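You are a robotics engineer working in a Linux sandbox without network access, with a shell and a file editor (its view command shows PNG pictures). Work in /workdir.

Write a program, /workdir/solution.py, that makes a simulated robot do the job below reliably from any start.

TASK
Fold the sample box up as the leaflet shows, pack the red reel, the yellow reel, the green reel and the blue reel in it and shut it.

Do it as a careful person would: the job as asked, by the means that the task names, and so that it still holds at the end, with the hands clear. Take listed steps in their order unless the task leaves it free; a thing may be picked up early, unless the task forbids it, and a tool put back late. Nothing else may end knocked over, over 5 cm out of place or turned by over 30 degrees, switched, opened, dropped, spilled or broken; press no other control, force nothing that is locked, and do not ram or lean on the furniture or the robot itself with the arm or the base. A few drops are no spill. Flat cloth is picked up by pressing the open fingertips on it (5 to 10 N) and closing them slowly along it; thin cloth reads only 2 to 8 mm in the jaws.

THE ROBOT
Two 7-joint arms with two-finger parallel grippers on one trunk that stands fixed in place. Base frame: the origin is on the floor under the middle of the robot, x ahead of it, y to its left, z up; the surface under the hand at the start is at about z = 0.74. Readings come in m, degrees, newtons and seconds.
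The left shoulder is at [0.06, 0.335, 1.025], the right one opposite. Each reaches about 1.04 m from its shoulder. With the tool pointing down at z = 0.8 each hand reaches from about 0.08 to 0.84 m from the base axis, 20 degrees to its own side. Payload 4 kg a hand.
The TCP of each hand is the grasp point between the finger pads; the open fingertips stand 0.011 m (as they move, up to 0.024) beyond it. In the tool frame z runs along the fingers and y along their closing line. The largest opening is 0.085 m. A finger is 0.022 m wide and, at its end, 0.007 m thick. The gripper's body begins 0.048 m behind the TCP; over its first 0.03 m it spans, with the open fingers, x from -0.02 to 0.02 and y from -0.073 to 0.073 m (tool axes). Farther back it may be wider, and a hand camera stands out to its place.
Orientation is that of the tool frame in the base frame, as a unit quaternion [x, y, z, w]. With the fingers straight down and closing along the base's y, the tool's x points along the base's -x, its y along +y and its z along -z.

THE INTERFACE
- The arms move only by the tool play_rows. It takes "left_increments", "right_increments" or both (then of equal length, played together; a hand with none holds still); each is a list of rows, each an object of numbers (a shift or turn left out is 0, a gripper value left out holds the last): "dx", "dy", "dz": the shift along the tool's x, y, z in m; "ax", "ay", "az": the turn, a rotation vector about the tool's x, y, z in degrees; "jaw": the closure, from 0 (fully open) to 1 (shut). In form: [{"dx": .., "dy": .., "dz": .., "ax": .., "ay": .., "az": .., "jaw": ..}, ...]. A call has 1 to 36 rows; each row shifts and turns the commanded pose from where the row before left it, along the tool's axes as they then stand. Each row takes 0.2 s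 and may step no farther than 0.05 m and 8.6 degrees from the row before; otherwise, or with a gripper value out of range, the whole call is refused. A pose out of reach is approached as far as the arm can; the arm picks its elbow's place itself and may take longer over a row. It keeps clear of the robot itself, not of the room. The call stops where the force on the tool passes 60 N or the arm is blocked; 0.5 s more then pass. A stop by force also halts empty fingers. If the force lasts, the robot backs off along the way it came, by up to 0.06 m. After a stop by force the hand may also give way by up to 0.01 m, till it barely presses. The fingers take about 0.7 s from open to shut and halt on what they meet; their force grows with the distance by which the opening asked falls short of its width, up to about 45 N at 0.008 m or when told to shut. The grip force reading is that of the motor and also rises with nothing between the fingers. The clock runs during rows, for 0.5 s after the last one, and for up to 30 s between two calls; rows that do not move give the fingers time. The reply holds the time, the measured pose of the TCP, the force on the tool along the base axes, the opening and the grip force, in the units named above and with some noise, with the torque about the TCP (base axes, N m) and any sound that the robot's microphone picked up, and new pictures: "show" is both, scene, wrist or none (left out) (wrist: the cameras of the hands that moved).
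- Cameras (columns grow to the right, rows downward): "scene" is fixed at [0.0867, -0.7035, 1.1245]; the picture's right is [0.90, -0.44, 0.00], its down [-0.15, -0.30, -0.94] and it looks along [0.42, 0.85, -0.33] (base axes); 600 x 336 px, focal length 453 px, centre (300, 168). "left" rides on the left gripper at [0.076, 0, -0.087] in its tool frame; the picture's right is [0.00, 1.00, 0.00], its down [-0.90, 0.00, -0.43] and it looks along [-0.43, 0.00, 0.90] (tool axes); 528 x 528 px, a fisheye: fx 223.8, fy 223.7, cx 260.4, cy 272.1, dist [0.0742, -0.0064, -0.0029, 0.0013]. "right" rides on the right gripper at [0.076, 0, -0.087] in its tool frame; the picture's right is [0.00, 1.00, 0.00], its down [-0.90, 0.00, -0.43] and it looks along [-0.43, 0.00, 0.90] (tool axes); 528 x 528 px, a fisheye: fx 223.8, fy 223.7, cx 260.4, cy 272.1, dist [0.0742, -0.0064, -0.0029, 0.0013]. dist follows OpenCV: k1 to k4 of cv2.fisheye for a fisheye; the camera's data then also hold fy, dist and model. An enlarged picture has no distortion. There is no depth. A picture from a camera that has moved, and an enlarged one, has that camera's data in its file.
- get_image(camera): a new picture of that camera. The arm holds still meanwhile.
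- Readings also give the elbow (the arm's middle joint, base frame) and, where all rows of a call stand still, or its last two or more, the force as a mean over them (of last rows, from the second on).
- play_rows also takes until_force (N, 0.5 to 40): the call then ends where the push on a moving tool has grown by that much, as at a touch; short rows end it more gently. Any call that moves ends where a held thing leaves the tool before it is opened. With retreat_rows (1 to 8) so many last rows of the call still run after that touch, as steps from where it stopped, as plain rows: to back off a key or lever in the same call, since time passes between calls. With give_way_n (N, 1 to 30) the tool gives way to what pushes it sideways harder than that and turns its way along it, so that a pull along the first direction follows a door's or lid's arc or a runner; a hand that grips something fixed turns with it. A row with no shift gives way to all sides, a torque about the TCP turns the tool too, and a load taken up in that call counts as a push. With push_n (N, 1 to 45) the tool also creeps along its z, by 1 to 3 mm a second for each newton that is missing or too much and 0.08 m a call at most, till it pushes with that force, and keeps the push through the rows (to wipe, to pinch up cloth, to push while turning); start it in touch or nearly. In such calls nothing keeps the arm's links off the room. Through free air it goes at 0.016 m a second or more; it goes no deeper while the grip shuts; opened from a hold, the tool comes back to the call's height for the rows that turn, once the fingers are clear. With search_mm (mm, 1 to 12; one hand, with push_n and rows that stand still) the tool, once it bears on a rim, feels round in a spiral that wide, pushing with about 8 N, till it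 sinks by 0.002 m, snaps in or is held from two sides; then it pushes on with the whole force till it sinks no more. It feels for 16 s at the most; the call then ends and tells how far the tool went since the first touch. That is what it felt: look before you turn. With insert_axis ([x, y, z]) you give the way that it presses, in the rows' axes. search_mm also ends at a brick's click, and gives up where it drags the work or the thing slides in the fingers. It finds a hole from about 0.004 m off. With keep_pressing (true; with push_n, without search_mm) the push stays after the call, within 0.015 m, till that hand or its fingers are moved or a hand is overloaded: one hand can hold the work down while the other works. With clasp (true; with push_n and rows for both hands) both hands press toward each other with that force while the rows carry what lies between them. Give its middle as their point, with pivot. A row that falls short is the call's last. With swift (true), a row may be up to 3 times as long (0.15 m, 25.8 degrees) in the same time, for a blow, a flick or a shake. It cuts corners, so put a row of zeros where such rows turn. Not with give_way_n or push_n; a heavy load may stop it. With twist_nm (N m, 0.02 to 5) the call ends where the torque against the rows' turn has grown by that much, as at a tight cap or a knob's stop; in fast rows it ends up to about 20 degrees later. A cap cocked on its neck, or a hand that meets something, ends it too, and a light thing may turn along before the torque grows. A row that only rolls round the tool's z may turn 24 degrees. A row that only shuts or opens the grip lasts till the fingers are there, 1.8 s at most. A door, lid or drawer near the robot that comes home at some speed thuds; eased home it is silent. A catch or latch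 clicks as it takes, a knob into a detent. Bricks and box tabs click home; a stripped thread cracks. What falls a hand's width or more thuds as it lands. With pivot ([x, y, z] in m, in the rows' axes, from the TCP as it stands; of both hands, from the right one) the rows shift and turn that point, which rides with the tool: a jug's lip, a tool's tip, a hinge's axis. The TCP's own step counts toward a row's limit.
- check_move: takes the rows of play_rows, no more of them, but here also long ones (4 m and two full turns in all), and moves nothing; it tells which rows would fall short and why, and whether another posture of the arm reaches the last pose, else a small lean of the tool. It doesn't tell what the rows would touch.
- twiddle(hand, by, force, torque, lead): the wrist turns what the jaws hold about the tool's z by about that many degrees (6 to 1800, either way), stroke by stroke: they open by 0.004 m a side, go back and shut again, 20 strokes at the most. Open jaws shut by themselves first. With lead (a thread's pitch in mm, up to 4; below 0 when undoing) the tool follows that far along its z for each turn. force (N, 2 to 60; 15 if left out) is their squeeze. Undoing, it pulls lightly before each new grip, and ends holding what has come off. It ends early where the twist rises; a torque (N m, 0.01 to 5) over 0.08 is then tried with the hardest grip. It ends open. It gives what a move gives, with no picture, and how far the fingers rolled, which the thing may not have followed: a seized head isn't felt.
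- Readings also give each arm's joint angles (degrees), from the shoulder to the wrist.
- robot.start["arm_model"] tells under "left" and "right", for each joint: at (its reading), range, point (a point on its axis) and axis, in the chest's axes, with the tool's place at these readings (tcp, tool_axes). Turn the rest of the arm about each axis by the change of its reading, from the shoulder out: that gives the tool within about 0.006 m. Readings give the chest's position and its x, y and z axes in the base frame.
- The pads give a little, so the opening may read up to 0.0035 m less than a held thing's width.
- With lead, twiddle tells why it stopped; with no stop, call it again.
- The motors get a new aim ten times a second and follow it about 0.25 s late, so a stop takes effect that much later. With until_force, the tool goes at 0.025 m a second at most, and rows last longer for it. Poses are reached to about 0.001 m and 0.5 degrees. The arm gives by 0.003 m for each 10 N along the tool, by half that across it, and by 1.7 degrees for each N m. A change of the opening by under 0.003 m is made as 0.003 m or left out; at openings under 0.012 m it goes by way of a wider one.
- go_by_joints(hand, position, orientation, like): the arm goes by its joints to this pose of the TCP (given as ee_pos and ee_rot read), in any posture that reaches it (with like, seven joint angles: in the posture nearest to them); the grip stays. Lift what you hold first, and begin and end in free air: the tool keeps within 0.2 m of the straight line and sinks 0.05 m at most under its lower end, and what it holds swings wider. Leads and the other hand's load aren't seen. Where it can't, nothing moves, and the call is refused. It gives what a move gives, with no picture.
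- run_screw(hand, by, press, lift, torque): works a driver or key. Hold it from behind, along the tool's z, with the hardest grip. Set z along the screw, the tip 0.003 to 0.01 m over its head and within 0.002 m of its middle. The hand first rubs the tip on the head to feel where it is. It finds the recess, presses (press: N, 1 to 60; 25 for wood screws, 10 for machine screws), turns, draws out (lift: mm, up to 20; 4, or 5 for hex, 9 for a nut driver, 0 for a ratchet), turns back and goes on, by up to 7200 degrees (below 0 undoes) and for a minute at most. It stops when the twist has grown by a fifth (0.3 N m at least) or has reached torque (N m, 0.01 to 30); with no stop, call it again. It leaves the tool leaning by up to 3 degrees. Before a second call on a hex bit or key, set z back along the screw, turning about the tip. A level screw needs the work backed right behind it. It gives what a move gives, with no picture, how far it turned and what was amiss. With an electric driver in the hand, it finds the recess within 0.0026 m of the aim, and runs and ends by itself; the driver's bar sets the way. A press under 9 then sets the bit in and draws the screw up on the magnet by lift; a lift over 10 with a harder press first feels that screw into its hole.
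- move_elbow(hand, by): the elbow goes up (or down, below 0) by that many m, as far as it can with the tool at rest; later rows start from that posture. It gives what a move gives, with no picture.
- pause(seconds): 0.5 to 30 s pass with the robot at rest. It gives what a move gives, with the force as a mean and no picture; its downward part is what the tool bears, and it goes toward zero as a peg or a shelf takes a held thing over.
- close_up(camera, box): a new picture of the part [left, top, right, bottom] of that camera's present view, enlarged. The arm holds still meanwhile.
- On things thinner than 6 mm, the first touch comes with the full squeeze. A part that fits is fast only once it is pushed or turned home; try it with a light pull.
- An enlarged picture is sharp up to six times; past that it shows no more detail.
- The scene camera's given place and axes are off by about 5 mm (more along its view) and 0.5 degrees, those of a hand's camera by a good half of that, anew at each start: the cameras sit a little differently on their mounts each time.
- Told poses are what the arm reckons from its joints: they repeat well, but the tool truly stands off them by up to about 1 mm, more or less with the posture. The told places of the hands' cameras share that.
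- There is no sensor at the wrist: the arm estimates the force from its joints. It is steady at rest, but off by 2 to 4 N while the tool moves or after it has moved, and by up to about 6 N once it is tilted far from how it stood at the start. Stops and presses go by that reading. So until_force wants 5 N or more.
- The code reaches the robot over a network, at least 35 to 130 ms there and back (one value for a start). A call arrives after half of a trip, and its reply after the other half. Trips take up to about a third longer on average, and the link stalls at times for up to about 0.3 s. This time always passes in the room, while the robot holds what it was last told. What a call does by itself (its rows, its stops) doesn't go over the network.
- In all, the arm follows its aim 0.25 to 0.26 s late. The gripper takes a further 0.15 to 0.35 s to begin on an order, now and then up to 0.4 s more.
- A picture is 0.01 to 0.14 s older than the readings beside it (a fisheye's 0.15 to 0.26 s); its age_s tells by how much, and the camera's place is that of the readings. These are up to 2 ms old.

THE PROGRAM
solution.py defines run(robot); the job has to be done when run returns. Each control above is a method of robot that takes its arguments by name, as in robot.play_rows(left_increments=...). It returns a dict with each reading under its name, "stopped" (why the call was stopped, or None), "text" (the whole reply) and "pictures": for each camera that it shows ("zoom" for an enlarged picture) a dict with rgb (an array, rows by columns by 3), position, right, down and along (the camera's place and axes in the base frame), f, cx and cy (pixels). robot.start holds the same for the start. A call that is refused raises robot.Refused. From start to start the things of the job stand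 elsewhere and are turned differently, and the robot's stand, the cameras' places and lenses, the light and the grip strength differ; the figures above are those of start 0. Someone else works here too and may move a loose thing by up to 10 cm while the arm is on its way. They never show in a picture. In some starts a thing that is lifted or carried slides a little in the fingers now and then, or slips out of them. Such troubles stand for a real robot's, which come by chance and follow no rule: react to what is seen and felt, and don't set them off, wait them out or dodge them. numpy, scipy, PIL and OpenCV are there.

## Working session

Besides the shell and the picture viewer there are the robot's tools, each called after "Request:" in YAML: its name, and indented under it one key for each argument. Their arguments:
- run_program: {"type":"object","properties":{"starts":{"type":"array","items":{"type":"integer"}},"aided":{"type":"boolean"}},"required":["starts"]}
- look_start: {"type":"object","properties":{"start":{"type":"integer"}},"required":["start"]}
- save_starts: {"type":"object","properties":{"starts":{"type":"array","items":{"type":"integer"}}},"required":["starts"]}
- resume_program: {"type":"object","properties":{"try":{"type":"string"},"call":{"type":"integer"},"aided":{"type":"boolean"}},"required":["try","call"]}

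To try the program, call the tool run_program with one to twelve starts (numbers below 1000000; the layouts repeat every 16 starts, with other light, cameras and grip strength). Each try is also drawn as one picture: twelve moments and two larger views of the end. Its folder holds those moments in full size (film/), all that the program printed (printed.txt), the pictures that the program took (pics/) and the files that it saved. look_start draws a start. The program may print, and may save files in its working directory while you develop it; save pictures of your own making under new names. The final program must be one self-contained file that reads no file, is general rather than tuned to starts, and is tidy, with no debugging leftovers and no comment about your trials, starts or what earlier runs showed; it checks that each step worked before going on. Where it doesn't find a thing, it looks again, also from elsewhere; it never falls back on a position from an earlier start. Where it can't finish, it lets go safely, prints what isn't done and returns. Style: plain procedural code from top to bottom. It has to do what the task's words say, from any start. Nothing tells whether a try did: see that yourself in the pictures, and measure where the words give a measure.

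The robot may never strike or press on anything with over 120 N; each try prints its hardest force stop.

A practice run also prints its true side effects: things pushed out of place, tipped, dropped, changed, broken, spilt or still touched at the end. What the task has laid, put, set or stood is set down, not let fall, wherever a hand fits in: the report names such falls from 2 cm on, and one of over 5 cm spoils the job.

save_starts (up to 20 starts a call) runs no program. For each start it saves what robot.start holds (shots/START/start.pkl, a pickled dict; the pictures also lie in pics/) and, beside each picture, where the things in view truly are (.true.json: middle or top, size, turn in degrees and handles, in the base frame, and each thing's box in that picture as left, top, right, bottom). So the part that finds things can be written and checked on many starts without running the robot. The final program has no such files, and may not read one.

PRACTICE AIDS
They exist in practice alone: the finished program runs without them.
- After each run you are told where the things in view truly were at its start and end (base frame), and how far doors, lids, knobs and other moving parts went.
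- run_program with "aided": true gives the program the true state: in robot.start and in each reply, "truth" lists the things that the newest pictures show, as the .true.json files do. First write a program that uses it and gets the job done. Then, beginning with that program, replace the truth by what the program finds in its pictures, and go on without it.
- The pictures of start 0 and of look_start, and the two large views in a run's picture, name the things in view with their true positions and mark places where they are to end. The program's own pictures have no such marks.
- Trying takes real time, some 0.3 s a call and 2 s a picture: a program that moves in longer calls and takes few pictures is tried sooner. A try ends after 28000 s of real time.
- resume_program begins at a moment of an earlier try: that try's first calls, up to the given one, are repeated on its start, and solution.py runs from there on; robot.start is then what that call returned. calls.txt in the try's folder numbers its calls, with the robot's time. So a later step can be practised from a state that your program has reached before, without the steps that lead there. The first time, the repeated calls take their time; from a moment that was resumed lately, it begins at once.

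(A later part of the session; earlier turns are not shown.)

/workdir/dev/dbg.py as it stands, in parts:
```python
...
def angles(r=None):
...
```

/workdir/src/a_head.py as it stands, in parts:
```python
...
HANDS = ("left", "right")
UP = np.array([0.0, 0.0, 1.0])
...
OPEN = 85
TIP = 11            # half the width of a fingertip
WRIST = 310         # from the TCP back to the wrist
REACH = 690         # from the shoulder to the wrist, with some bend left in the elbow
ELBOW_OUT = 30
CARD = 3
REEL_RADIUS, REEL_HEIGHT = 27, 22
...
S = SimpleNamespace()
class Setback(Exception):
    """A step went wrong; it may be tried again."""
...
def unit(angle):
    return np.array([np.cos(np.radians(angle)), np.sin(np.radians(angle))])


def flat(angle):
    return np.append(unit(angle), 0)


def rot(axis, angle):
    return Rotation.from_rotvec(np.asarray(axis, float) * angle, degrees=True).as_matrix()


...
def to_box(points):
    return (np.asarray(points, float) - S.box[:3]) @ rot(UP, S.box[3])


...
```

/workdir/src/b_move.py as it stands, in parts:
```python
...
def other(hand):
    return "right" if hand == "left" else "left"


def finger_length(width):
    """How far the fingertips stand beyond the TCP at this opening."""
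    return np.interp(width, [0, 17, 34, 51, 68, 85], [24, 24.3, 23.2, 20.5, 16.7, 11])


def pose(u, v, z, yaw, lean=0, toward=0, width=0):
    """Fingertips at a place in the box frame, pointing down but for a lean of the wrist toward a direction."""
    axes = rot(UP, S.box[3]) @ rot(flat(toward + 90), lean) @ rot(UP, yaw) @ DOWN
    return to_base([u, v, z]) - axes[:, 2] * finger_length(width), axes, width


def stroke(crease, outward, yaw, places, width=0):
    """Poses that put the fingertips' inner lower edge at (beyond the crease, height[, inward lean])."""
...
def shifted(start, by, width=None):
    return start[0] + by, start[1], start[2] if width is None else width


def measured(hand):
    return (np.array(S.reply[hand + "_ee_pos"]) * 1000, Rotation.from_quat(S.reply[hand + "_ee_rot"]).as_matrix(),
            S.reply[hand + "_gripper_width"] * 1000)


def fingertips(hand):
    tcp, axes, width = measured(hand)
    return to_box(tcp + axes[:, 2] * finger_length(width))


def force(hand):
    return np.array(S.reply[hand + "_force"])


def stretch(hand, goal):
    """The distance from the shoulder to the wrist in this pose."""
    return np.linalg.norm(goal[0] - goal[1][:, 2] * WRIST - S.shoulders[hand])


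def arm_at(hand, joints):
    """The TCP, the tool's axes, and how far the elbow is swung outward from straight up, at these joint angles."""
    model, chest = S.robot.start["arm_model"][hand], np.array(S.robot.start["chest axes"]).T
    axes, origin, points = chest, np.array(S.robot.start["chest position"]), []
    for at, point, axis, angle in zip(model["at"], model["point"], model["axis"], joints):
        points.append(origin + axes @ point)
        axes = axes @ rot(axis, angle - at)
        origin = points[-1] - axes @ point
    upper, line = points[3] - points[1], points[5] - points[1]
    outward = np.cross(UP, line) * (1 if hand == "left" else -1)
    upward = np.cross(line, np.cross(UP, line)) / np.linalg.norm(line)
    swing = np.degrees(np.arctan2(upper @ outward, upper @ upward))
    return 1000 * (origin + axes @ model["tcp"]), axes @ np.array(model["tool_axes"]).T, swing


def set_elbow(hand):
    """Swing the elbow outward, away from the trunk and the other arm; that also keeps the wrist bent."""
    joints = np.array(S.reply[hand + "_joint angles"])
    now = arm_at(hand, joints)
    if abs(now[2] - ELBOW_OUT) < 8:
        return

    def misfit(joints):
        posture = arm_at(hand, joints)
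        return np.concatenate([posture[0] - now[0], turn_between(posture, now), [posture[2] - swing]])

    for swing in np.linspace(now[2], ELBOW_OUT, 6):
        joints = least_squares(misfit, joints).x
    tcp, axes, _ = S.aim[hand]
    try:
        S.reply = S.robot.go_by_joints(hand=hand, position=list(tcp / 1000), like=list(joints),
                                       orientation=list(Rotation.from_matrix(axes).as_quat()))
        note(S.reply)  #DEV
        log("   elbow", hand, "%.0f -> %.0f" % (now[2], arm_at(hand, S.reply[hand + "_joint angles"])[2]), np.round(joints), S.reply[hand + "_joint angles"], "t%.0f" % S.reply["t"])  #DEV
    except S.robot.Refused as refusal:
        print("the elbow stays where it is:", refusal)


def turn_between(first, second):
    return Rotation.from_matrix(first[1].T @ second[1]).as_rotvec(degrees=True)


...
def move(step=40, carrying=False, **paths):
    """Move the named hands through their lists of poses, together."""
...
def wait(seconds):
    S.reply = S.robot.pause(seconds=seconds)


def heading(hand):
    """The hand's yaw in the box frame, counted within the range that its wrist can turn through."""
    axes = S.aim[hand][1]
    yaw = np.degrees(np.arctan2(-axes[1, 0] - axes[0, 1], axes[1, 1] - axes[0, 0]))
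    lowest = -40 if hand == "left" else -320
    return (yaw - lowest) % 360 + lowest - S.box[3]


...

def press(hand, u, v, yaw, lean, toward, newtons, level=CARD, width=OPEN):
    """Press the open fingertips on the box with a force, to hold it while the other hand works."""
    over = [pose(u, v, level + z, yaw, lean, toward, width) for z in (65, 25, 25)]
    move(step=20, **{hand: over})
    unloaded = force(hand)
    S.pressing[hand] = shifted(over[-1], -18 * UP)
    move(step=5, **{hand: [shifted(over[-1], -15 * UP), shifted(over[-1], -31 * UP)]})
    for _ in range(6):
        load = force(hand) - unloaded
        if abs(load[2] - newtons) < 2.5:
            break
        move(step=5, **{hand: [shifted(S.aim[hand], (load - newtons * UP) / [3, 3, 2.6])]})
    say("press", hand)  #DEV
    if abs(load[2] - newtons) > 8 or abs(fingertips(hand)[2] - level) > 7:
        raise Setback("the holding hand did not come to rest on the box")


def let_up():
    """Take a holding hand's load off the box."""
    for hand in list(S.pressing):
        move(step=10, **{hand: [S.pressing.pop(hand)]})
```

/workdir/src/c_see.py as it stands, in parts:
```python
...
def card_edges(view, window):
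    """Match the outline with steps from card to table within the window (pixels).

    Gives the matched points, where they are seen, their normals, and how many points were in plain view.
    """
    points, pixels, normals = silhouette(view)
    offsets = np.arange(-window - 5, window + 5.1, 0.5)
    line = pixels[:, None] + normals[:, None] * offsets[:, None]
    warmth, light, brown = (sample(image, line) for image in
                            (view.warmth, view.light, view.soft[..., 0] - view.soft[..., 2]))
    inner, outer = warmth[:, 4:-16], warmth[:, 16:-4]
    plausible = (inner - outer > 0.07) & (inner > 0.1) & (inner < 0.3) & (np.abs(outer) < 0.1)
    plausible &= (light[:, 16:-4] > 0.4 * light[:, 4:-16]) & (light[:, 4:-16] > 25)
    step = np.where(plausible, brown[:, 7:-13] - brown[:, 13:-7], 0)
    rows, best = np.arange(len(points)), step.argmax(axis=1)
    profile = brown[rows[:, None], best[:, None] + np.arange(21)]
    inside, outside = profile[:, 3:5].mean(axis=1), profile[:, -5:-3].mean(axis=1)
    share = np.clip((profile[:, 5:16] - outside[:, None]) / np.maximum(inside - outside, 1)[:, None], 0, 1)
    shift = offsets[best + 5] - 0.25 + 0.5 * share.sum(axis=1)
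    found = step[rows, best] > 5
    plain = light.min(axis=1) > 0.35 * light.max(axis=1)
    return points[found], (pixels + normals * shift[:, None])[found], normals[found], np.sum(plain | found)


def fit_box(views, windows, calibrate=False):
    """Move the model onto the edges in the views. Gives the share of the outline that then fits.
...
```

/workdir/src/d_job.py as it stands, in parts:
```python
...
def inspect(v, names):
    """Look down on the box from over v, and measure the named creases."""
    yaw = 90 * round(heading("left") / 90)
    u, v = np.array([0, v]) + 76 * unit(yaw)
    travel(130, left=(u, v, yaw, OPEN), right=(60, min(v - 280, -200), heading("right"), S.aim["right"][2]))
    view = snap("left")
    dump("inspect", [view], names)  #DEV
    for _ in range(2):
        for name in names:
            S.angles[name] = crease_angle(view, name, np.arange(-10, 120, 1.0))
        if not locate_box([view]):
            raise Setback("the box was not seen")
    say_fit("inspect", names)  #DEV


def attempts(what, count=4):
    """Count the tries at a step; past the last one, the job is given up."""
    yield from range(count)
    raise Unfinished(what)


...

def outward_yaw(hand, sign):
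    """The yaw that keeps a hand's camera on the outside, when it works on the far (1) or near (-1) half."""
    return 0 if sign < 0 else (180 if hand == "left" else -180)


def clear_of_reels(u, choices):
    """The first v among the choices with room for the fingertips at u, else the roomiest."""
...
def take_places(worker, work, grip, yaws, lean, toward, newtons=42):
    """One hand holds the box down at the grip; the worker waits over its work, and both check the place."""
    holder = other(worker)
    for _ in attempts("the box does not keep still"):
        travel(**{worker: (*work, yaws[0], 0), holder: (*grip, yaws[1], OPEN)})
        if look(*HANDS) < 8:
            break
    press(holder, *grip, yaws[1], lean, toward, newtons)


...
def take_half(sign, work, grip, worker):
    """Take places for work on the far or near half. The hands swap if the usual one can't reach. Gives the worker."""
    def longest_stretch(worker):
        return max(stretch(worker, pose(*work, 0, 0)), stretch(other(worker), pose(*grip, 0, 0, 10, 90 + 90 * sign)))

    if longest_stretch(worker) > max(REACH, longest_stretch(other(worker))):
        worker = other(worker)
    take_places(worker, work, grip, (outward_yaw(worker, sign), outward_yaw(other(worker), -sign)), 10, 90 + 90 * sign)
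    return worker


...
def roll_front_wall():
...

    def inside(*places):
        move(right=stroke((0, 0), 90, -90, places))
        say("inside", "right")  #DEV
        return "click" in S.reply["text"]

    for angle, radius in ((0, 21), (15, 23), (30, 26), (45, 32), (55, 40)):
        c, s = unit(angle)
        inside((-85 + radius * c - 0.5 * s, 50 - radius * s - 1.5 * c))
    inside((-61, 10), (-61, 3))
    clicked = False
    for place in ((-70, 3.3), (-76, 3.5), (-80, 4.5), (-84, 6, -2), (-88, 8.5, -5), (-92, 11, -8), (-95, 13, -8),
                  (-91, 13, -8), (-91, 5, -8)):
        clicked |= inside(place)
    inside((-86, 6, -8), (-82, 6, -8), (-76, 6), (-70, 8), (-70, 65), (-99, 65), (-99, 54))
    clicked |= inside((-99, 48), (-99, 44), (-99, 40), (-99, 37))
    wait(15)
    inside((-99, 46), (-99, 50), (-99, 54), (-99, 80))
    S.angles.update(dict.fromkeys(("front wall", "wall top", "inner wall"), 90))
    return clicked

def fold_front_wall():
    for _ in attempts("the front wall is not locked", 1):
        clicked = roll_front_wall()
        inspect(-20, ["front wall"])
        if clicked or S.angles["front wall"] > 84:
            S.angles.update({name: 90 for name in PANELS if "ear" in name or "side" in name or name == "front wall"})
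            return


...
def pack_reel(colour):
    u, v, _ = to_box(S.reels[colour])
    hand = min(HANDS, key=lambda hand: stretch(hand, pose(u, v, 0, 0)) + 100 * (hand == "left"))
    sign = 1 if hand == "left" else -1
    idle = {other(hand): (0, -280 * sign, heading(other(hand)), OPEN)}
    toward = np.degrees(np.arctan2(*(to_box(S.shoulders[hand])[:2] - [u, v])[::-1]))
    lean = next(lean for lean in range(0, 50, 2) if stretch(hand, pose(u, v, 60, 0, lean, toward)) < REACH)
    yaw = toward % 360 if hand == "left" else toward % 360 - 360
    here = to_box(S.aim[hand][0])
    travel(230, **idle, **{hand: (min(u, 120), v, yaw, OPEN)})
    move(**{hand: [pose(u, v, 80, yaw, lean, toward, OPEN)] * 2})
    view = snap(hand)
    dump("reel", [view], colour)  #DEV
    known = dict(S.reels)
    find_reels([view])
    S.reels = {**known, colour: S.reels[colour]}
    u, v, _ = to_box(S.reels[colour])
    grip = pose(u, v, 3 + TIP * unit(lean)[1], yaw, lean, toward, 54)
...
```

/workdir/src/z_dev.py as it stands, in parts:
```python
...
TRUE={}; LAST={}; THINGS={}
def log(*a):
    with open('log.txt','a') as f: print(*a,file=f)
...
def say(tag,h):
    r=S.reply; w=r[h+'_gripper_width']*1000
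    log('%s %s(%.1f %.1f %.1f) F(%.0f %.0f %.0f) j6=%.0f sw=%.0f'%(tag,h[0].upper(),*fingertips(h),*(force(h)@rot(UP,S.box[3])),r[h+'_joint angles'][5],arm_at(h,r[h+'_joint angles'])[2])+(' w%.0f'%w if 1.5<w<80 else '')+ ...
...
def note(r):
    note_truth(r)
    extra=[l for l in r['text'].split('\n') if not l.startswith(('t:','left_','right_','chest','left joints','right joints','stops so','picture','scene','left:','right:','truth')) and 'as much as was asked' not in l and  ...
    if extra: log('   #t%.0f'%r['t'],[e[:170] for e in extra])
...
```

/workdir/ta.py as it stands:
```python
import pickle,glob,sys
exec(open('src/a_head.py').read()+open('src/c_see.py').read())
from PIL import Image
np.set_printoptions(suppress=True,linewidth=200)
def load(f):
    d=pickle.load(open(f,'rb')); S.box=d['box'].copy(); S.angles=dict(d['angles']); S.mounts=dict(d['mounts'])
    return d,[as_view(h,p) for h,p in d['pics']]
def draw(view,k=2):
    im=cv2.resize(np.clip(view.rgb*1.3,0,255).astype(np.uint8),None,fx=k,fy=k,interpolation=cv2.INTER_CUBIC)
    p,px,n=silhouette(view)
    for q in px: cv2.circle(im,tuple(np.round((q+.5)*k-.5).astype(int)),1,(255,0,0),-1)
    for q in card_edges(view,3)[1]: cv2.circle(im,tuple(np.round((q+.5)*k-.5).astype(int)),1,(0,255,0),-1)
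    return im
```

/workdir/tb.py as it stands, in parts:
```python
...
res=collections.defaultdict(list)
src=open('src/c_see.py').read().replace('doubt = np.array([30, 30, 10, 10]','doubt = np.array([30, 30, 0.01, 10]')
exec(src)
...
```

```bash
cd /workdir; ./lg | grep -v reached
```

```text
== survey t=0
   elbow left 12 -> 30 [-15.  29. -64. 113.  31.  58. 106.] [-14.9, 28.9, -64.4, 113.1, 31.2, 57.5, 105.6] t5
   elbow left 5 -> 27 [-16.  26. -73. 120.  31.  56. -83.] [-14.0, 24.4, -68.7, 119.6, 28.0, 54.7, -80.2] t14
   elbow right 6 -> 28 [-14.  29. -65. 114.  31.  58. -56.] [-12.2, 27.1, -61.9, 113.7, 28.7, 56.5, -53.5] t17
survey fit 929/934 0.30 err(-0.5 -0.6 0.4)   box(367 -54 741 9)
== pull_nearer t=17
== fold_sides t=17
   elbow left 71 -> 30 [ 29.  43. -44.  97.  35.  55.  84.] [29.0, 42.9, -44.2, 96.4, 35.0, 55.4, 84.4] t28
look fit 393/485 0.68 err(-0.8 0.1 0.5)  
press L(-45.4 -0.1 3.6) F(0 4 42) j6=41 sw=22
crack R(129.8 -1.0 36.2) F(14 1 8) j6=55 sw=35 FS=48
bend151 R(69.1 0.8 19.9) F(2 -1 18) j6=48 sw=33 FFE=-32 FS=148 FBE=-32
 rel R(121.5 0.2 75.3) F(-1 -0 1) j6=61 sw=36 FFE=-37 FS=94 FBE=-37
look fit 397/532 0.52 err(-1.1 -0.1 0.2)  
press R(44.7 0.2 3.5) F(-3 -2 43) j6=53 sw=37
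crack L(-133.0 -0.0 31.7) F(-19 5 9) j6=45 sw=29 NS=41
bend151 L(-69.1 -1.0 19.2) F(-6 5 17) j6=45 sw=29 NFE=-33 NBE=-33 NS=148
 rel L(-122.3 -0.3 75.4) F(0 1 0) j6=51 sw=28 NFE=-31 NBE=-31 NS=92
inspect fit 153/192 0.18 err(-0.8 -0.7 0.3) FS:92/94 NS:92/92 
== fold_all_ears t=99
look fit 389/575 0.74 err(-0.7 -0.3 0.2)  
press R(45.1 0.9 3.5) F(-6 -2 40) j6=54 sw=37
ear L(-56.4 66.2 14.3) F(1 2 0) j6=39 sw=26 NBE=149 NS=87
 rel L(-60.0 113.8 80.2) F(-1 1 -1) j6=44 sw=25 NBE=88
   elbow left 1 -> 28 [  7.  44. -43.  91.  33.  59. -69.] [8.1, 42.7, -40.4, 90.9, 31.2, 58.1, -67.1] t139
   elbow right 68 -> 30 [  9.  36. -52. 115.  38.  48. 106.] [9.4, 36.1, -52.3, 115.0, 38.6, 48.1, 105.2] t141
look fit 382/564 0.98 err(0.1 -0.2 0.3)  
press R(-44.9 0.0 3.8) F(0 -1 42) j6=21 sw=14
ear L(55.5 66.5 14.4) F(-2 1 1) j6=44 sw=25 FS=88 FBE=146
 rel L(60.2 114.6 80.4) F(-1 -0 1) j6=49 sw=25 FBE=87
   elbow right 21 -> 30 [-16.  27. -71. 135.  40.  43. 104.] [-16.9, 27.5, -71.6, 135.2, 39.5, 42.8, 105.5] t169
look fit 384/535 0.96 err(-0.9 -0.3 0.2)  
press L(45.9 -0.2 3.0) F(-2 4 41) j6=54 sw=32
ear R(-56.1 -65.5 14.4) F(1 -1 1) j6=36 sw=31 NFE=148
 rel R(-59.5 -113.7 79.5) F(-1 -0 0) j6=44 sw=32 NFE=88
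upright R(-110.5 -0.0 79.5) F(-1 0 -1) j6=44 sw=31 NS=92
   elbow left 62 -> 30 [ 29.  43. -44.  97.  35.  55.  84.] [29.2, 42.9, -44.1, 96.4, 35.0, 55.4, 84.7] t219
   elbow right 9 -> 29 [ -3.  43. -43.  92.  33.  59. -42.] [-1.8, 42.9, -41.9, 91.6, 32.1, 58.4, -40.6] t221
look fit 401/521 0.93 err(-0.3 -0.0 0.1)  
press L(-44.3 -0.3 3.5) F(-1 5 40) j6=41 sw=22
ear R(55.2 -65.7 14.3) F(-1 2 1) j6=40 sw=25 FFE=146
 rel R(59.9 -115.0 80.4) F(-1 1 -1) j6=48 sw=25 FFE=87
upright R(111.7 -0.5 80.1) F(-1 1 -2) j6=57 sw=29 box(366 -56 741 9) FS=92
inspect fit 203/205 0.40 err(-0.7 -0.8 0.1) FS:91/92 NS:92/92 FFE:90/87 FBE:85/87 NFE:90/88 NBE:86/88 
== fold_front_wall t=262
   elbow left -16 -> 23 [  20.   41.  -46.  100.   36.   54. -180.] [25.5, 38.3, -36.0, 100.3, 28.2, 50.8, -173.1] t276
   elbow right 42 -> 29 [-30.  33. -57. 119.  38.  48.  49.] [-28.9, 32.5, -56.1, 119.4, 37.4, 47.5, 49.2] t277
look fit 298/317 0.66 err(-0.1 -0.8 0.1)  
press L(0.9 44.6 6.4) F(-4 6 44) j6=-5 sw=18
crack R(0.1 -190.5 34.7) F(-0 -8 3) j6=38 sw=27 WT=24 IW=19
up R(0.0 -112.8 91.4) F(-2 -2 1) j6=47 sw=29 FW=70 WT=18 FFE=89 IW=13
roll R(0.6 -62.5 61.2) F(1 -1 3) j6=44 sw=29 FW=90 WT=60 IW=18 NFE=90
inside R(0.0 -53.6 50.2) F(1 -2 5) j6=43 sw=29 WT=79 IW=16
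inside R(0.4 -52.3 44.0) F(-0 1 5) j6=42 sw=29 WT=92
inside R(0.3 -50.7 38.1) F(1 0 6) j6=41 sw=28 WT=98 IW=19
inside R(0.5 -50.3 29.2) F(-0 2 5) j6=40 sw=28 IW=33
inside R(0.0 -49.5 17.7) F(-0 2 4) j6=38 sw=28 IW=45
inside R(0.5 -48.4 4.7) F(-1 1 5) j6=35 sw=27 IW=51
inside R(0.0 -54.1 3.0) F(0 9 -1) j6=35 sw=27 FW=89 IW=59
inside R(-0.0 -56.9 3.4) F(-0 13 -1) j6=35 sw=27 WT=96 IW=63
inside R(-0.3 -59.2 3.8) F(-2 16 -0) j6=34 sw=27 box(367 -58 741 9)
inside R(-0.5 -64.9 5.7) F(-1 13 -1) j6=36 sw=27 box(367 -61 741 9) WT=85 IW=79
inside R(-0.4 -68.9 6.9) F(-1 13 -2) j6=40 sw=26 WT=79 IW=89
inside R(-0.5 -72.8 8.5) F(-1 9 1) j6=42 sw=26 WT=73 IW=99
inside R(-0.6 -75.3 9.9) F(-2 13 -3) j6=42 sw=26 WT=70 IW=105
inside R(-0.7 -76.3 10.2) F(-1 7 -3) j6=43 sw=26
inside R(0.2 -75.8 5.8) F(-1 7 7) j6=43 sw=26
inside R(-0.2 -88.5 53.9) F(-2 2 0) j6=42 sw=28
inside R(0.0 -88.4 52.4) F(-7 -2 37) j6=42 sw=28
inside R(0.1 -88.5 80.0) F(-0 0 -0) j6=46 sw=28
   elbow left 11 -> 27 [  38.   50.  -38.   70.   30.   69. -175.] [39.9, 48.9, -33.7, 70.3, 27.0, 68.2, -173.4] t332
inspect fit 103/116 1.23 err(1.5 -10.7 0.2) FW:103/90  box(366 -56 741 9)
== pull_lid_in t=332
== fold_lid_parts t=332
   elbow right 51 -> 30 [ 46.  49. -39.  80.  32.  62.  99.] [45.8, 49.2, -39.2, 79.7, 32.7, 62.5, 99.1] t341
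look fit 380/559 0.79 err(-0.2 -0.6 -0.1)  
look fit 362/540 0.63 err(-0.4 -0.8 -0.1)  
press R(-49.8 249.4 3.5) F(-1 -3 41) j6=46 sw=23
crack L(121.7 249.6 29.0) F(17 2 9) j6=40 sw=28 FWG=46
bend160 L(67.6 249.8 11.1) F(3 -0 5) j6=34 sw=26 FWG=162 NFE=88
 rel L(117.2 250.2 75.7) F(-0 1 -2) j6=48 sw=30 FWG=97
   elbow left 9 -> 26 [ -50.   27.  -71.  135.   40.   43. -150.] [-47.8, 24.6, -66.7, 134.9, 36.2, 40.6, -144.9] t388
   elbow right -21 -> 29 [  40.   49.  -39.   79.   32.   62. -165.] [40.4, 48.9, -37.2, 79.4, 31.2, 62.2, -163.7] t392
SETBACK the box was not seen
   elbow left 86 -> 30 [-15.  29. -64. 112.  31.  58. 107.] [-14.3, 29.2, -63.4, 112.2, 30.9, 58.0, 107.5] t406
   elbow right 87 -> 30 [ -9.  32. -57. 105.  31.  60. 129.] [-8.3, 32.3, -56.4, 104.4, 30.7, 60.5, 128.7] t409
   elbow left -3 -> 26 [ -50.   27.  -71.  135.   40.   43. -150.] [-47.9, 24.7, -66.7, 134.8, 35.8, 40.8, -144.3] t425
   elbow right -16 -> 29 [  40.   49.  -39.   79.   32.   63. -164.] [40.2, 49.1, -37.8, 79.2, 31.6, 62.5, -163.9] t428
SETBACK the box was not seen
   elbow left 86 -> 30 [-14.  29. -64. 112.  31.  58. 107.] [-14.5, 29.2, -63.6, 112.4, 30.8, 57.9, 107.5] t443
   elbow right 85 -> 30 [ -9.  32. -57. 105.  31.  60. 129.] [-8.6, 32.2, -56.6, 104.4, 30.8, 60.3, 129.1] t446
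   elbow left -3 -> 25 [ -50.   27.  -71.  135.   39.   43. -149.] [-47.4, 24.0, -66.0, 135.2, 35.5, 40.2, -144.3] t461
   elbow right -16 -> 29 [  40.   49.  -39.   79.   32.   63. -165.] [40.2, 49.1, -38.0, 79.2, 31.9, 62.6, -164.3] t465
SETBACK the box was not seen
   elbow left 85 -> 30 [-15.  29. -64. 113.  31.  58. 107.] [-14.5, 29.3, -64.0, 112.4, 31.2, 58.0, 106.7] t479
   elbow right 85 -> 30 [ -9.  32. -57. 105.  31.  60. 129.] [-8.6, 32.3, -56.6, 104.4, 30.7, 60.4, 129.2] t482
   elbow left -3 -> 26 [ -50.   27.  -71.  135.   40.   43. -149.] [-47.6, 24.6, -66.7, 135.1, 36.2, 40.7, -145.1] t498
   elbow right -16 -> 30 [  40.   49.  -39.   79.   32.   63. -164.] [40.1, 49.2, -38.2, 79.0, 31.9, 62.8, -164.1] t501
SETBACK the box was not seen
   elbow left 86 -> 30 [-15.  29. -64. 113.  31.  58. 107.] [-14.5, 29.0, -63.6, 112.6, 31.1, 57.5, 107.1] t515
   elbow right 85 -> 30 [ -9.  32. -57. 104.  31.  60. 129.] [-8.3, 32.4, -56.4, 104.2, 30.7, 60.6, 129.4] t518
```

```bash
cd /workdir; cat runs/037*/log.txt | cut -c1-200 | head -40; cat dev/e6b.py
```

```text
push R(-1.0 -55.1 2.8) F(2 7 2) RS=91 LS=91 RBE=86 LBE=94 FW=89 WT=97 IW=61 box(0.376, 0.011, 0.741, -9.0, 0)
push R(-0.9 -56.1 2.9) F(1 16 -2) IW=63
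push R(-0.6 -61.6 4.8) F(-0 13 0) WT=84 IW=80
push R(-0.9 -66.0 5.8) F(1 13 0) WT=76 IW=94
push R(-0.9 -71.3 7.2) F(1 11 -2) WT=70 IW=106
push R(-0.8 -75.1 8.0) F(1 13 -2) IW=109 box(0.376, 0.009, 0.741, -9.0, 0)
push R(-0.9 -75.3 8.5) F(1 16 -7)
ease R(-0.8 -75.3 9.4) F(0 11 -5)
seat R(-1.1 -75.3 5.4) F(0 9 6) WT=80 IW=101
   #t210 ['heard: click, click']
rel R(-0.7 -75.2 4.2) F(1 3 3)
rel R(-0.1 -61.3 64.5) F(-0 -0 1) IW=99
top R(-0.9 -90.6 53.4) F(0 1 1)
press R(-1.1 -88.9 51.4) F(-1 1 10)
press R(-0.9 -88.5 50.7) F(-3 0 18) FW=90 WT=86 IW=93
press R(-0.9 -88.4 50.3) F(-4 -1 26) WT=90 IW=90
press R(-0.9 -88.1 49.9) F(-6 -2 34) WT=92 IW=87
dwell R(-0.9 -88.1 49.9) F(-6 -2 34)
dwell R(-0.9 -88.1 49.9) F(-6 -2 34)
rel R(-0.7 -89.3 79.4) F(0 0 1)
end R(-0.7 -89.3 79.4) F(0 0 1)
end R(-0.7 -89.3 79.4) F(0 0 1)

def BL(v,z,lean):
    c,s=unit(lean)
    return tip(0,v+11*c,z-11*s,tool(-90,lean,90))
def run(robot):
    begin(robot); S['box']=(np.array([0.376,0.011,0.74]),rz(-9))
    for v,z,l in ((-70,3.3,0),(-76,3.5,0),(-80,4.5,0),(-84,6,2),(-88,8.5,5),(-92,11,8),(-95,13,8)):
        go('push',BL(v,z,l))
    go('ease',BL(-91,13,8))
    go('seat',BL(-91,5,8))
    go('rel',BL(-86,6,8)); go('rel',BL(-82,6,8),B(-76,6),B(-70,8),B(-70,65))
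    go('top',B(-99,65),B(-99,54))
    for z in (48,44,40,36):
        go('press',B(-99,z))
    for k in range(2):
        robot.pause(seconds=10); say('dwell',['right'])
    go('rel',B(-99,46),B(-99,50),B(-99,54),B(-99,80))
    for k in range(2):
        robot.pause(seconds=10); say('end',['right'])
```

```bash
cd /workdir && ls runs/054_start0/*.pkl | tail -22 | tr '\n' ' '; python - <<'E'
exec(open('/workdir/ta.py').read())
fs=sorted(glob.glob('runs/054_start0/d*.pkl'))
d,views=load(fs[-1]); print(fit_box(views,(6,3)),S.last_fit,S.box,d['true']['box'])
ims=[draw(v,1) for v in views]
d,views=load([f for f in fs if 'inspect' in f][-1]); ims+=[draw(v,1) for v in views]
Image.fromarray(np.hstack(ims)).save('pics/m.png')
E
```

```text
runs/054_start0/d003_look.pkl runs/054_start0/d004_inspect.pkl runs/054_start0/d005_look.pkl runs/054_start0/d006_look.pkl runs/054_start0/d007_look.pkl runs/054_start0/d008_look.pkl runs/054_start0/d009_inspect.pkl runs/054_start0/d010_look.pkl runs/054_start0/d011_inspect.pkl runs/054_start0/d012_look.pkl runs/054_start0/d013_look.pkl runs/054_start0/d014_look.pkl runs/054_start0/d015_look.pkl runs/054_start0/d016_look.pkl runs/054_start0/d017_look.pkl runs/054_start0/state_fold_all_ears.pkl runs/054_start0/state_fold_front_wall.pkl runs/054_start0/state_fold_lid_parts.pkl runs/054_start0/state_fold_sides.pkl runs/054_start0/state_pull_lid_in.pkl runs/054_start0/state_pull_nearer.pkl runs/054_start0/state_survey.pkl 0.4195121951219512 (np.int64(172), np.int64(410), np.float64(0.521816820634422)) [366.29155248 -56.79840042 740.           8.92572634] [366. -56. 742.   9.]
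```

View /workdir/pics/m.png

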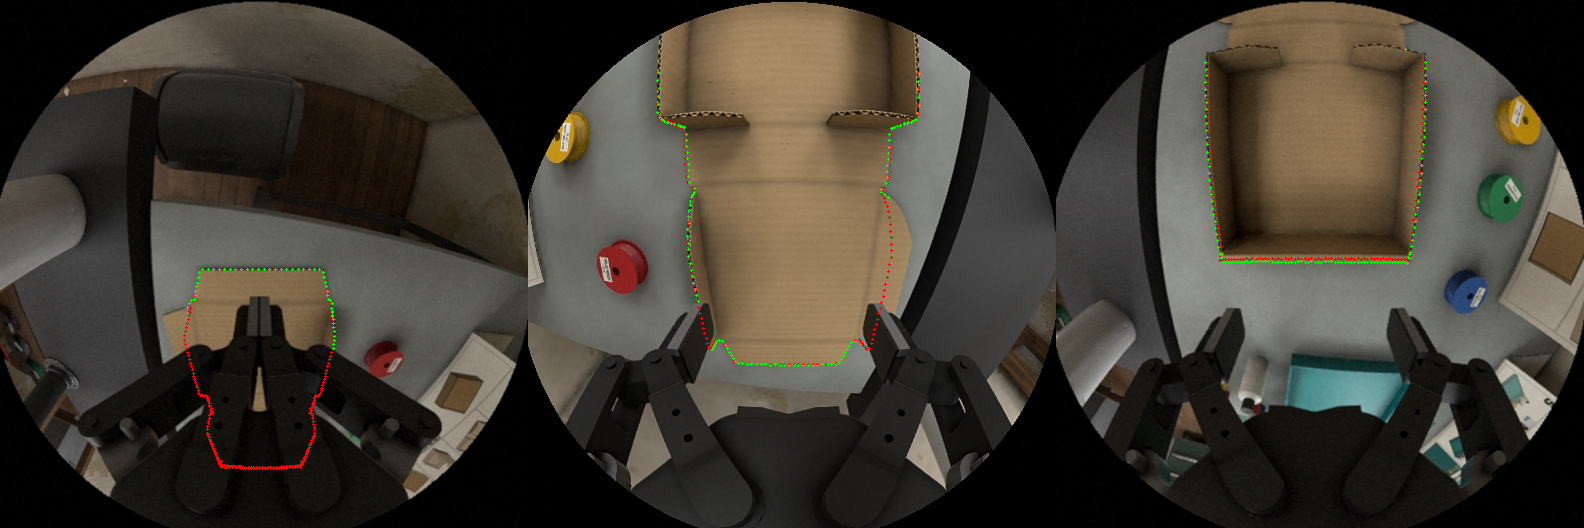

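```bash
cd /workdir && python - <<'E'
import pickle
exec(open('/workdir/src/a_head.py').read()+open('/workdir/src/b_move.py').read())
s=pickle.load(open('/workdir/shots/0/start.pkl','rb')); S.robot=SimpleNamespace(start=s)
np.set_printoptions(suppress=True,precision=3,linewidth=200)
for h in HANDS:
    m=s['arm_model'][h]; R=np.eye(3); t=np.zeros(3)
    for at,p,a in zip(m['at'],m['point'],m['axis']):
        P=t+R@p; print(h,P,R@a); R=R@rot(a,-at); t=P-R@p
    print(t+R@m['tcp'], (R@np.array(m['tool_axes']).T).T.ravel(), m['range'])
E
```

```text
left [ 0.06   0.33  -0.128] [ 0.  0. -1.]
left [0.06  0.335 0.   ] [0. 1. 0.]
left [0.06  0.342 0.21 ] [-0. -0.  1.]
left [0.06  0.335 0.421] [0. 1. 0.]
left [0.06  0.329 0.629] [-0. -0.  1.]
left [0.06  0.329 0.735] [0. 1. 0.]
left [0.06  0.329 0.903] [-0. -0.  1.]
[0.06  0.329 1.045] [-1.  0. -0. -0. -1. -0. -0. -0.  1.] [[-175.0, 175.0], [-126.0, 126.0], [-175.0, 175.0], [2.0, 145.0], [-175.0, 175.0], [-117.0, 117.0], [-175.0, 175.0]]
right [ 0.06  -0.33  -0.128] [0. 0. 1.]
right [ 0.06  -0.335 -0.   ] [-0.  1.  0.]
right [ 0.06  -0.342  0.21 ] [ 0. -0. -1.]
right [ 0.06  -0.335  0.421] [-0.  1. -0.]
right [ 0.06  -0.329  0.629] [ 0. -0. -1.]
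right [ 0.06  -0.329  0.735] [-0.  1. -0.]
right [ 0.06  -0.329  0.903] [ 0. -0. -1.]
[ 0.06  -0.329  1.045] [-1. -0. -0.  0. -1.  0. -0.  0.  1.] [[-175.0, 175.0], [-126.0, 126.0], [-175.0, 175.0], [2.0, 145.0], [-175.0, 175.0], [-117.0, 117.0], [-175.0, 175.0]]
```

```bash
cd /workdir && python - <<'E'
s=open('src/b_move.py').read()
a=s.index('def arm_at(hand, joints):'); b=s.index('def set_elbow(hand):'); c=s.index('def turn_between(first, second):')
arm_at=s[a:b]
s=s[:a]+s[c:]
a=s.index('def stretch(hand, goal):'); b=s.index('def turn_between(first, second):')
s=s[:a]+'''def to_wrist(hand, goal):
    return goal[0] - goal[1][:, 2] * WRIST - S.shoulders[hand]


def stretch(hand, goal):
    """The distance from the shoulder to the wrist in this pose."""
    return np.linalg.norm(to_wrist(hand, goal))


def bearing(vector):
    return np.degrees(np.arctan2(vector[1], vector[0]))


def posture(hand, goal, swing):
    """The joint angles for a pose, with the elbow swung outward from straight up by an angle."""
    mirror, across = (1 if hand == "left" else -1), flat(90)
    line = to_wrist(hand, goal)
    span = min(np.linalg.norm(line), UPPER_ARM + FOREARM - 1)
    bend = np.degrees(np.arccos((span ** 2 - UPPER_ARM ** 2 - FOREARM ** 2) / (2 * UPPER_ARM * FOREARM)))
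    rise = bearing([UPPER_ARM, 0] + FOREARM * unit(bend))
    upper = (rot(UP, bearing(line)) @ rot(across, bearing([line[2], np.hypot(*line[:2])]))
             @ rot(UP, -mirror * swing) @ rot(across, -rise))
    wrist = (upper @ rot(across, bend)).T @ goal[1] @ rot(UP, 180)
    shoulder, wrist = Rotation.from_matrix([upper, wrist]).as_euler("ZYZ", degrees=True)
    return np.concatenate([shoulder, [bend], wrist]) * [-mirror, 1, mirror, 1, mirror, 1, mirror]


def best_swing(hand, poses):
    """The elbow's swing that keeps the wrist bent and off its stop in these poses.

    A moderate outward swing is preferred: it keeps the elbow off the trunk and the other arm.
    """
    def merit(swing):
        joints = np.array([posture(hand, goal, swing) for goal in poses])
        roll = np.unwrap(joints[:, 6], period=360)
        return min(joints[:, 5].min() - 10, 170 - np.abs(roll).max(), 22) - 0.2 * abs(swing - 30)

    return max(range(-10, 61, 5), key=merit)


'''+s[b:]
a=s.index('def heading(hand):'); b=s.index('def press(')
s=s[:a]+'''def take_posture(hand, goal, swing):
    """Turn the hand where it is into the pose, and set its elbow."""
    joints = posture(hand, goal, swing)
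    if np.abs(joints - S.reply[hand + "_joint angles"]).max() < 12:
        return
    try:
        S.reply = S.robot.go_by_joints(hand=hand, position=list(goal[0] / 1000), like=list(joints),
                                       orientation=list(Rotation.from_matrix(goal[1]).as_quat()))
    except S.robot.Refused as refusal:
        print("the arm keeps its posture:", refusal)
        log("   REFUSED", refusal)  #DEV
        return
    note(S.reply)  #DEV
    log("   posture", hand, swing, np.round(joints), S.reply[hand + "_joint angles"]) if np.abs(joints - S.reply[hand + "_joint angles"]).max() > 10 else None  #DEV
    S.aim = {**S.aim, hand: (*measured(hand)[:2], S.aim[hand][2]) if S.reply["stopped"] else (*goal[:2], S.aim[hand][2])}
    if S.reply["stopped"]:
        raise Setback(S.reply["stopped"])


def upright(hand, height):
    """The hand's pose with its fingertips raised to a height and pointing straight down."""
    tcp, axes, width = S.aim[hand]
    u, v, z = to_box(tcp + axes[:, 2] * finger_length(width))
    yaw = bearing([axes[1, 1] - axes[0, 0], -axes[1, 0] - axes[0, 1]])
    return pose(u, v, max(z, height), yaw - S.box[3], width=width)


def swung(hand, start, tcp):
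    """An upright pose brought to another place, turning with the arm so that the wrist need not."""
    turn = bearing(tcp - S.shoulders[hand]) - bearing(start[0] - S.shoulders[hand])
    return tcp, rot(UP, turn) @ start[1], start[2]


def travel(height=100, work=None, carrying=False, **goals):
    """Bring the hands over (u, v) with a yaw and an opening, in postures that suit the poses of their work.

    A yaw of None leaves the wrist as it is. The hands turn, or swap sides, well apart.
    """
    let_up()
    starts = {hand: upright(hand, height) for hand in HANDS}
    paths = {hand: [shifted(S.aim[hand], UP * max(70 - fingertips(hand)[2], 0)), starts[hand]] for hand in HANDS}
    ends, swings, turning = {}, {}, False
    for hand, (u, v, yaw, width) in goals.items():
        ends[hand] = pose(u, v, height, yaw or 0, width=width)
        if yaw is None:
            ends[hand] = shifted(swung(hand, starts[hand], ends[hand][0]), 0, width)
        swings[hand] = best_swing(hand, [ends[hand]] + (work or {}).get(hand, []))
        turning |= abs(posture(hand, ends[hand], swings[hand])[6] - S.reply[hand + "_joint angles"][6]) > 50
    gaps = np.linspace(starts["left"][0] - starts["right"][0], ends["left"][0] - ends["right"][0], 21)
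    distances = np.linalg.norm(gaps[:, :2], axis=1)
    if turning or distances.min() < min(distances[0], distances[-1], 220) - 20:
        spread = max(np.sqrt(max(APART ** 2 - gaps[10, 0] ** 2, 0)) - gaps[10, 1], 0) / 2 * flat(90)
        places = {hand: (starts[hand][0] + ends[hand][0]) / 2 + sign * spread for hand, sign in zip(HANDS, (1, -1))}
        move(carrying=carrying, **{hand: paths[hand] + [swung(hand, starts[hand], places[hand])] for hand in HANDS})
        for hand in HANDS:
            take_posture(hand, swung(hand, ends[hand], places[hand]), swings[hand])
        paths = {hand: [] for hand in HANDS}
    move(carrying=carrying, **{hand: paths[hand] + [ends[hand]] * 2 for hand in HANDS})
    for hand in HANDS:
        take_posture(hand, ends[hand], swings[hand])


'''+s[b:]
open('src/b_move.py','w').write(s)
s=open('src/z_dev.py').read()
s=s.replace("def log(*a):",arm_at+"def log(*a):")
open('src/z_dev.py','w').write(s)
s=open('src/a_head.py').read()
s=s.replace("ELBOW_OUT = 30\n","APART = 280         # between two hands that turn or pass each other\n").replace("WRIST = 310 ","UPPER_ARM, FOREARM = 421, 314\nWRIST = 310 ")
open('src/a_head.py','w').write(s)

s=open('src/c_see.py').read()
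s=s.replace("    plain = light.min(axis=1) > 0.35 * light.max(axis=1)\n","    plain = light.min(axis=1) > 0.45 * np.median(view.light[(view.warmth > 0.12) & (view.light > 30)])\n")
open('src/c_see.py','w').write(s)

s=open('src/d_job.py').read()
s=s.replace('''    yaw = 90 * round(heading("left") / 90)
    u, v = np.array([0, v]) + 76 * unit(yaw)
    travel(130, left=(u, v, yaw, OPEN), right=(60, min(v - 280, -200), heading("right"), S.aim["right"][2]))
''','''    travel(130, left=(76, v, 0, OPEN), right=(60, min(v - 280, -200), None, OPEN))
''')
s=s.replace('heading("right")','None').replace('heading("left")','None').replace('heading(other(hand))','None')
s=s.replace('''def outward_yaw(hand, sign):
    """The yaw that keeps a hand's camera on the outside, when it works on the far (1) or near (-1) half."""
    return 0 if sign < 0 else (180 if hand == "left" else -180)


''','')
import re
s=s.replace("(outward_yaw(worker, sign), outward_yaw(other(worker), -sign))","(90 + 90 * sign, 90 - 90 * sign)").replace("outward_yaw(hand, sign)","90 + 90 * sign")
s=s.replace('''    for _ in attempts("the box does not keep still"):
        travel(**{worker: (*work, yaws[0], 0), holder: (*grip, yaws[1], OPEN)})
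''','''    for _ in attempts("the box does not keep still"):
        poses = {worker: [pose(*work, 0, yaws[0]), pose(*np.add(work, grip) / 2, 0, yaws[0])],
                 holder: [pose(*grip, 0, yaws[1], lean * share, toward, OPEN) for share in (0.5, 1)]}
        travel(work=poses, **{worker: (*work, yaws[0], 0), holder: (*grip, yaws[1], OPEN)})
''')
s=s.replace('''    def inside(*places):
        move(right=stroke((0, 0), 90, -90, places))
        say("inside", "right")  #DEV
        return "click" in S.reply["text"]
''','''    anchor, clicks = fingertips("left"), []

    def inside(*places):
        """Move the right fingertips, while the left hand pulls back what the box has given."""
        given = (fingertips("left") - anchor)[1] * flat(90 + S.box[3])
        move(right=stroke((0, 0), 90, -90, places), left=[shifted(S.aim["left"], -given)] * len(places))
        say("inside L(%.1f %.1f F%.0f %.0f)" % (*(fingertips("left") - anchor)[1:], *(force("left") @ rot(UP, S.box[3]))[1:]), "right")  #DEV
        clicks.extend(["click"] * S.reply["text"].count("click"))
''')
a=s.index('    clicked = False\n'); b=s.index('def fold_front_wall():')
s=s[:a]+'''    for place in ((-70, 3.3), (-76, 3.5), (-80, 4.5), (-84, 6, -2), (-88, 8.5, -5), (-92, 11, -8)):
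        inside(place)
    for further in (0, 2, 4, 6):
        for v, z in ((-95, 13), (-95, 13), (-91, 13), (-91, 5)):
            inside((v - further, z, -8))
        if len(clicks) >= 2:
            break
    inside((-86, 6, -8))
    inside((-82, 6, -8))
    inside((-76, 6), (-70, 8))
    inside((-70, 65), (-99, 65), (-99, 54))
    inside((-99, 48), (-99, 44), (-99, 40), (-99, 37))
    wait(15)
    inside((-99, 46), (-99, 50), (-99, 54), (-99, 80))
    S.angles.update(dict.fromkeys(("front wall", "wall top", "inner wall"), 90))
    return len(clicks) >= 2


'''+s[b:]
s=s.replace('''if "ear" in name or "side" in name or name == "front wall"})''','''if name.endswith((" ear", " side", "front wall"))})''')
s=s.replace('''    yaw = toward % 360 if hand == "left" else toward % 360 - 360
    here = to_box(S.aim[hand][0])
''','''    yaw = toward + 180
''')
open('src/d_job.py','w').write(s)
E
python - <<'E'
import pickle
exec(open('/workdir/src/a_head.py').read()+open('/workdir/src/b_move.py').read()+open('/workdir/src/z_dev.py').read())
s=pickle.load(open('/workdir/shots/0/start.pkl','rb')); S.robot=SimpleNamespace(start=s); S.reply=s
S.shoulders={'left':np.array([60,335,1025.]),'right':np.array([60,-335,1025.])}
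for h in HANDS: print(np.round(posture(h,measured(h),arm_at(h,s[h+'_joint angles'])[2])),s[h+'_joint angles'])
E
./mk2 dev from=054:fold_front_wall
```

```text
[  2.  32. -34.  80.  18.  74. 143.] [2.1, 32.4, -32.8, 79.3, 17.7, 73.3, 144.1]
[-27.  30. -64.  88.  28.  79. 141.] [-26.0, 31.3, -62.0, 86.5, 27.9, 78.9, 142.1]
/workdir/runs/054_start0 resume at call [['104', '261.8', 's', 'play_rows'], ['105', '261.8', 's', 'get_image']]
```

```bash
cd /workdir && sed -i 's/    yaw = toward + 180/    yaw = toward/' src/d_job.py && ./mk2 dev from=054:fold_front_wall
```

```text
/workdir/runs/054_start0 resume at call [['104', '261.8', 's', 'play_rows'], ['105', '261.8', 's', 'get_image']]
```

Request:
resume_program:
  try: "054_start0"
  call: 105
  aided: true

```text
start 0: the program crashed; ended at 509 s after 113 calls; force stops 0; side effects: none; picture: runs/055_start0/film.png
truly, at the start (base frame, m): sample box middle [0.367, -0.054, 0.741], turned 9.0 degrees; red reel middle [0.508, 0.183, 0.751], turned 90.0 degrees; sample box inside top [0.366, -0.052, 0.743], turned 9.0 degrees; yellow reel middle [0.581, 0.046, 0.751], turned -98.0 degrees; green reel middle [0.58, -0.049, 0.751], turned 155.0 degrees; blue reel middle [0.583, -0.174, 0.751], turned 90.0 degrees; sample box right back ear middle [0.457, 0.078, 0.741], turned to 0.0 degrees (shut 90.0, open 0.0); sample box right lid wing middle [0.428, 0.189, 0.741], turned to 0.0 degrees (shut 90.0, open 0.0); sample box right front ear middle [0.495, -0.152, 0.741], turned to -0.0 degrees (shut 90.0, open 0.0); sample box inner wall middle [0.394, -0.222, 0.741], turned to 0.0 degrees (shut 90.0, open 0.0); sample box wall top middle [0.39, -0.195, 0.741], turned to -0.0 degrees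 (shut 90.0, open 0.0); sample box front wall middle [0.385, -0.168, 0.741], turned to -0.0 degrees (shut 90.0, open 0.0); sample box right side middle [0.476, -0.036, 0.741], turned to 0.0 degrees (shut 90.0, open 0.0); sample box lid middle [0.33, 0.169, 0.741], turned to 0.0 degrees (shut 90.0, open 0.0); sample box back wall middle [0.348, 0.06, 0.741], turned to -0.0 degrees (shut 90.0, open 0.0); box leaflet middle [0.768, 0.021, 0.873], turned -93.0 degrees
truly, at the end (base frame, m): sample box middle [0.367, -0.056, 0.742], turned 9.0 degrees; red reel middle [0.508, 0.183, 0.751], turned 90.0 degrees; sample box inside top [0.366, -0.054, 0.743], turned 9.0 degrees; yellow reel middle [0.581, 0.046, 0.751], turned -98.0 degrees; green reel middle [0.58, -0.049, 0.751], turned 155.0 degrees; blue reel middle [0.583, -0.174, 0.751], turned 90.0 degrees; sample box right side middle [0.452, -0.042, 0.766], turned to 91.3 degrees (shut 90.0, open 0.0); sample box right back ear middle [0.411, 0.042, 0.765], turned to 86.5 degrees (shut 90.0, open 0.0); sample box back wall middle [0.348, 0.058, 0.742], turned to -0.2 degrees (shut 90.0, open 0.0); sample box left back ear middle [0.294, 0.023, 0.765], turned to 88.2 degrees (shut 90.0, open 0.0); sample box wall top middle [0.381, -0.143, 0.789], turned to 91.5 degrees (shut 90.0, open 0.0); sample box right front ear middle [0.437, -0.134, 0.765], turned to 89.6 degrees (shut 90.0, open 0.0); sample box lid middle [0.331, 0.168, 0.741], turned to 0.1 degrees (shut 90.0, open 0.0); sample box inner wall middle [0.38, -0.14, 0.766], turned to 87.6 degrees (shut 90.0, open 0.0); sample box right lid wing middle [0.41, 0.183, 0.76], turned to 95.3 degrees (shut 90.0, open 0.0); sample box left lid wing middle [0.251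, 0.158, 0.76], turned to 95.5 degrees (shut 90.0, open 0.0)
truly, parts that move: sample box right back ear turns from 90 (shut) to 0 (open) degrees: 0 at the start, -68.1 to 145.6 on the way, 86.5 at the end; sample box right lid wing turns from 90 (shut) to 0 (open) degrees: 0 at the start, 0 to 159.7 on the way, 95.3 at the end; sample box right front ear turns from 90 (shut) to 0 (open) degrees: -0 at the start, -68.1 to 146.1 on the way, 89.6 at the end; sample box inner wall turns from 90 (shut) to 0 (open) degrees: 0 at the start, 0 to 108.8 on the way, 87.6 at the end; sample box wall top turns from 90 (shut) to 0 (open) degrees: -0 at the start, -0 to 99 on the way, 91.5 at the end; sample box front wall turns from 90 (shut) to 0 (open) degrees: -0 at the start, -0 to 90.5 on the way, 89.4 at the end; sample box right side turns from 90 (shut) to 0 (open) degrees: 0 at the start, 0 to 157.6 on the way, 91.3 at the end; sample box lid turns from 90 (shut) to 0 (open) degrees: 0 at the start, -0.2 to 0.2 on the way, 0.1 at the end
Traceback (most recent call last):
  File "solution.py", line 1024, in run
    step()
    ~~~~^^
  File "solution.py", line 923, in fold_back_wall
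    raise_back_wall()
    ~~~~~~~~~~~~~~~^^
  File "solution.py", line 902, in raise_back_wall
    travel(left=(-45, 0, 0, OPEN), right=(79, 200, -90, 40))
    ~~~~~~^^^^^^^^^^^^^^^^^^^^^^^^^^^^^^^^^^^^^^^^^^^^^^^^^^
  File "solution.py", line 314, in travel
    move(carrying=carrying, **{hand: paths[hand] + [ends[hand]] * 2 for hand in HANDS})
    ~~~~^^^^^^^^^^^^^^^^^^^^^^^^^^^^^^^^^^^^^^^^^^^^^^^^^^^^^^^^^^^^^^^^^^^^^^^^^^^^^^^
  File "solution.py", line 247, in move
    raise Setback(stopped)
<run_path>.Setback: stopped in row 4 (left hand): the arm was blocked (arm near the other arm); the commanded pose is now the measured one
```

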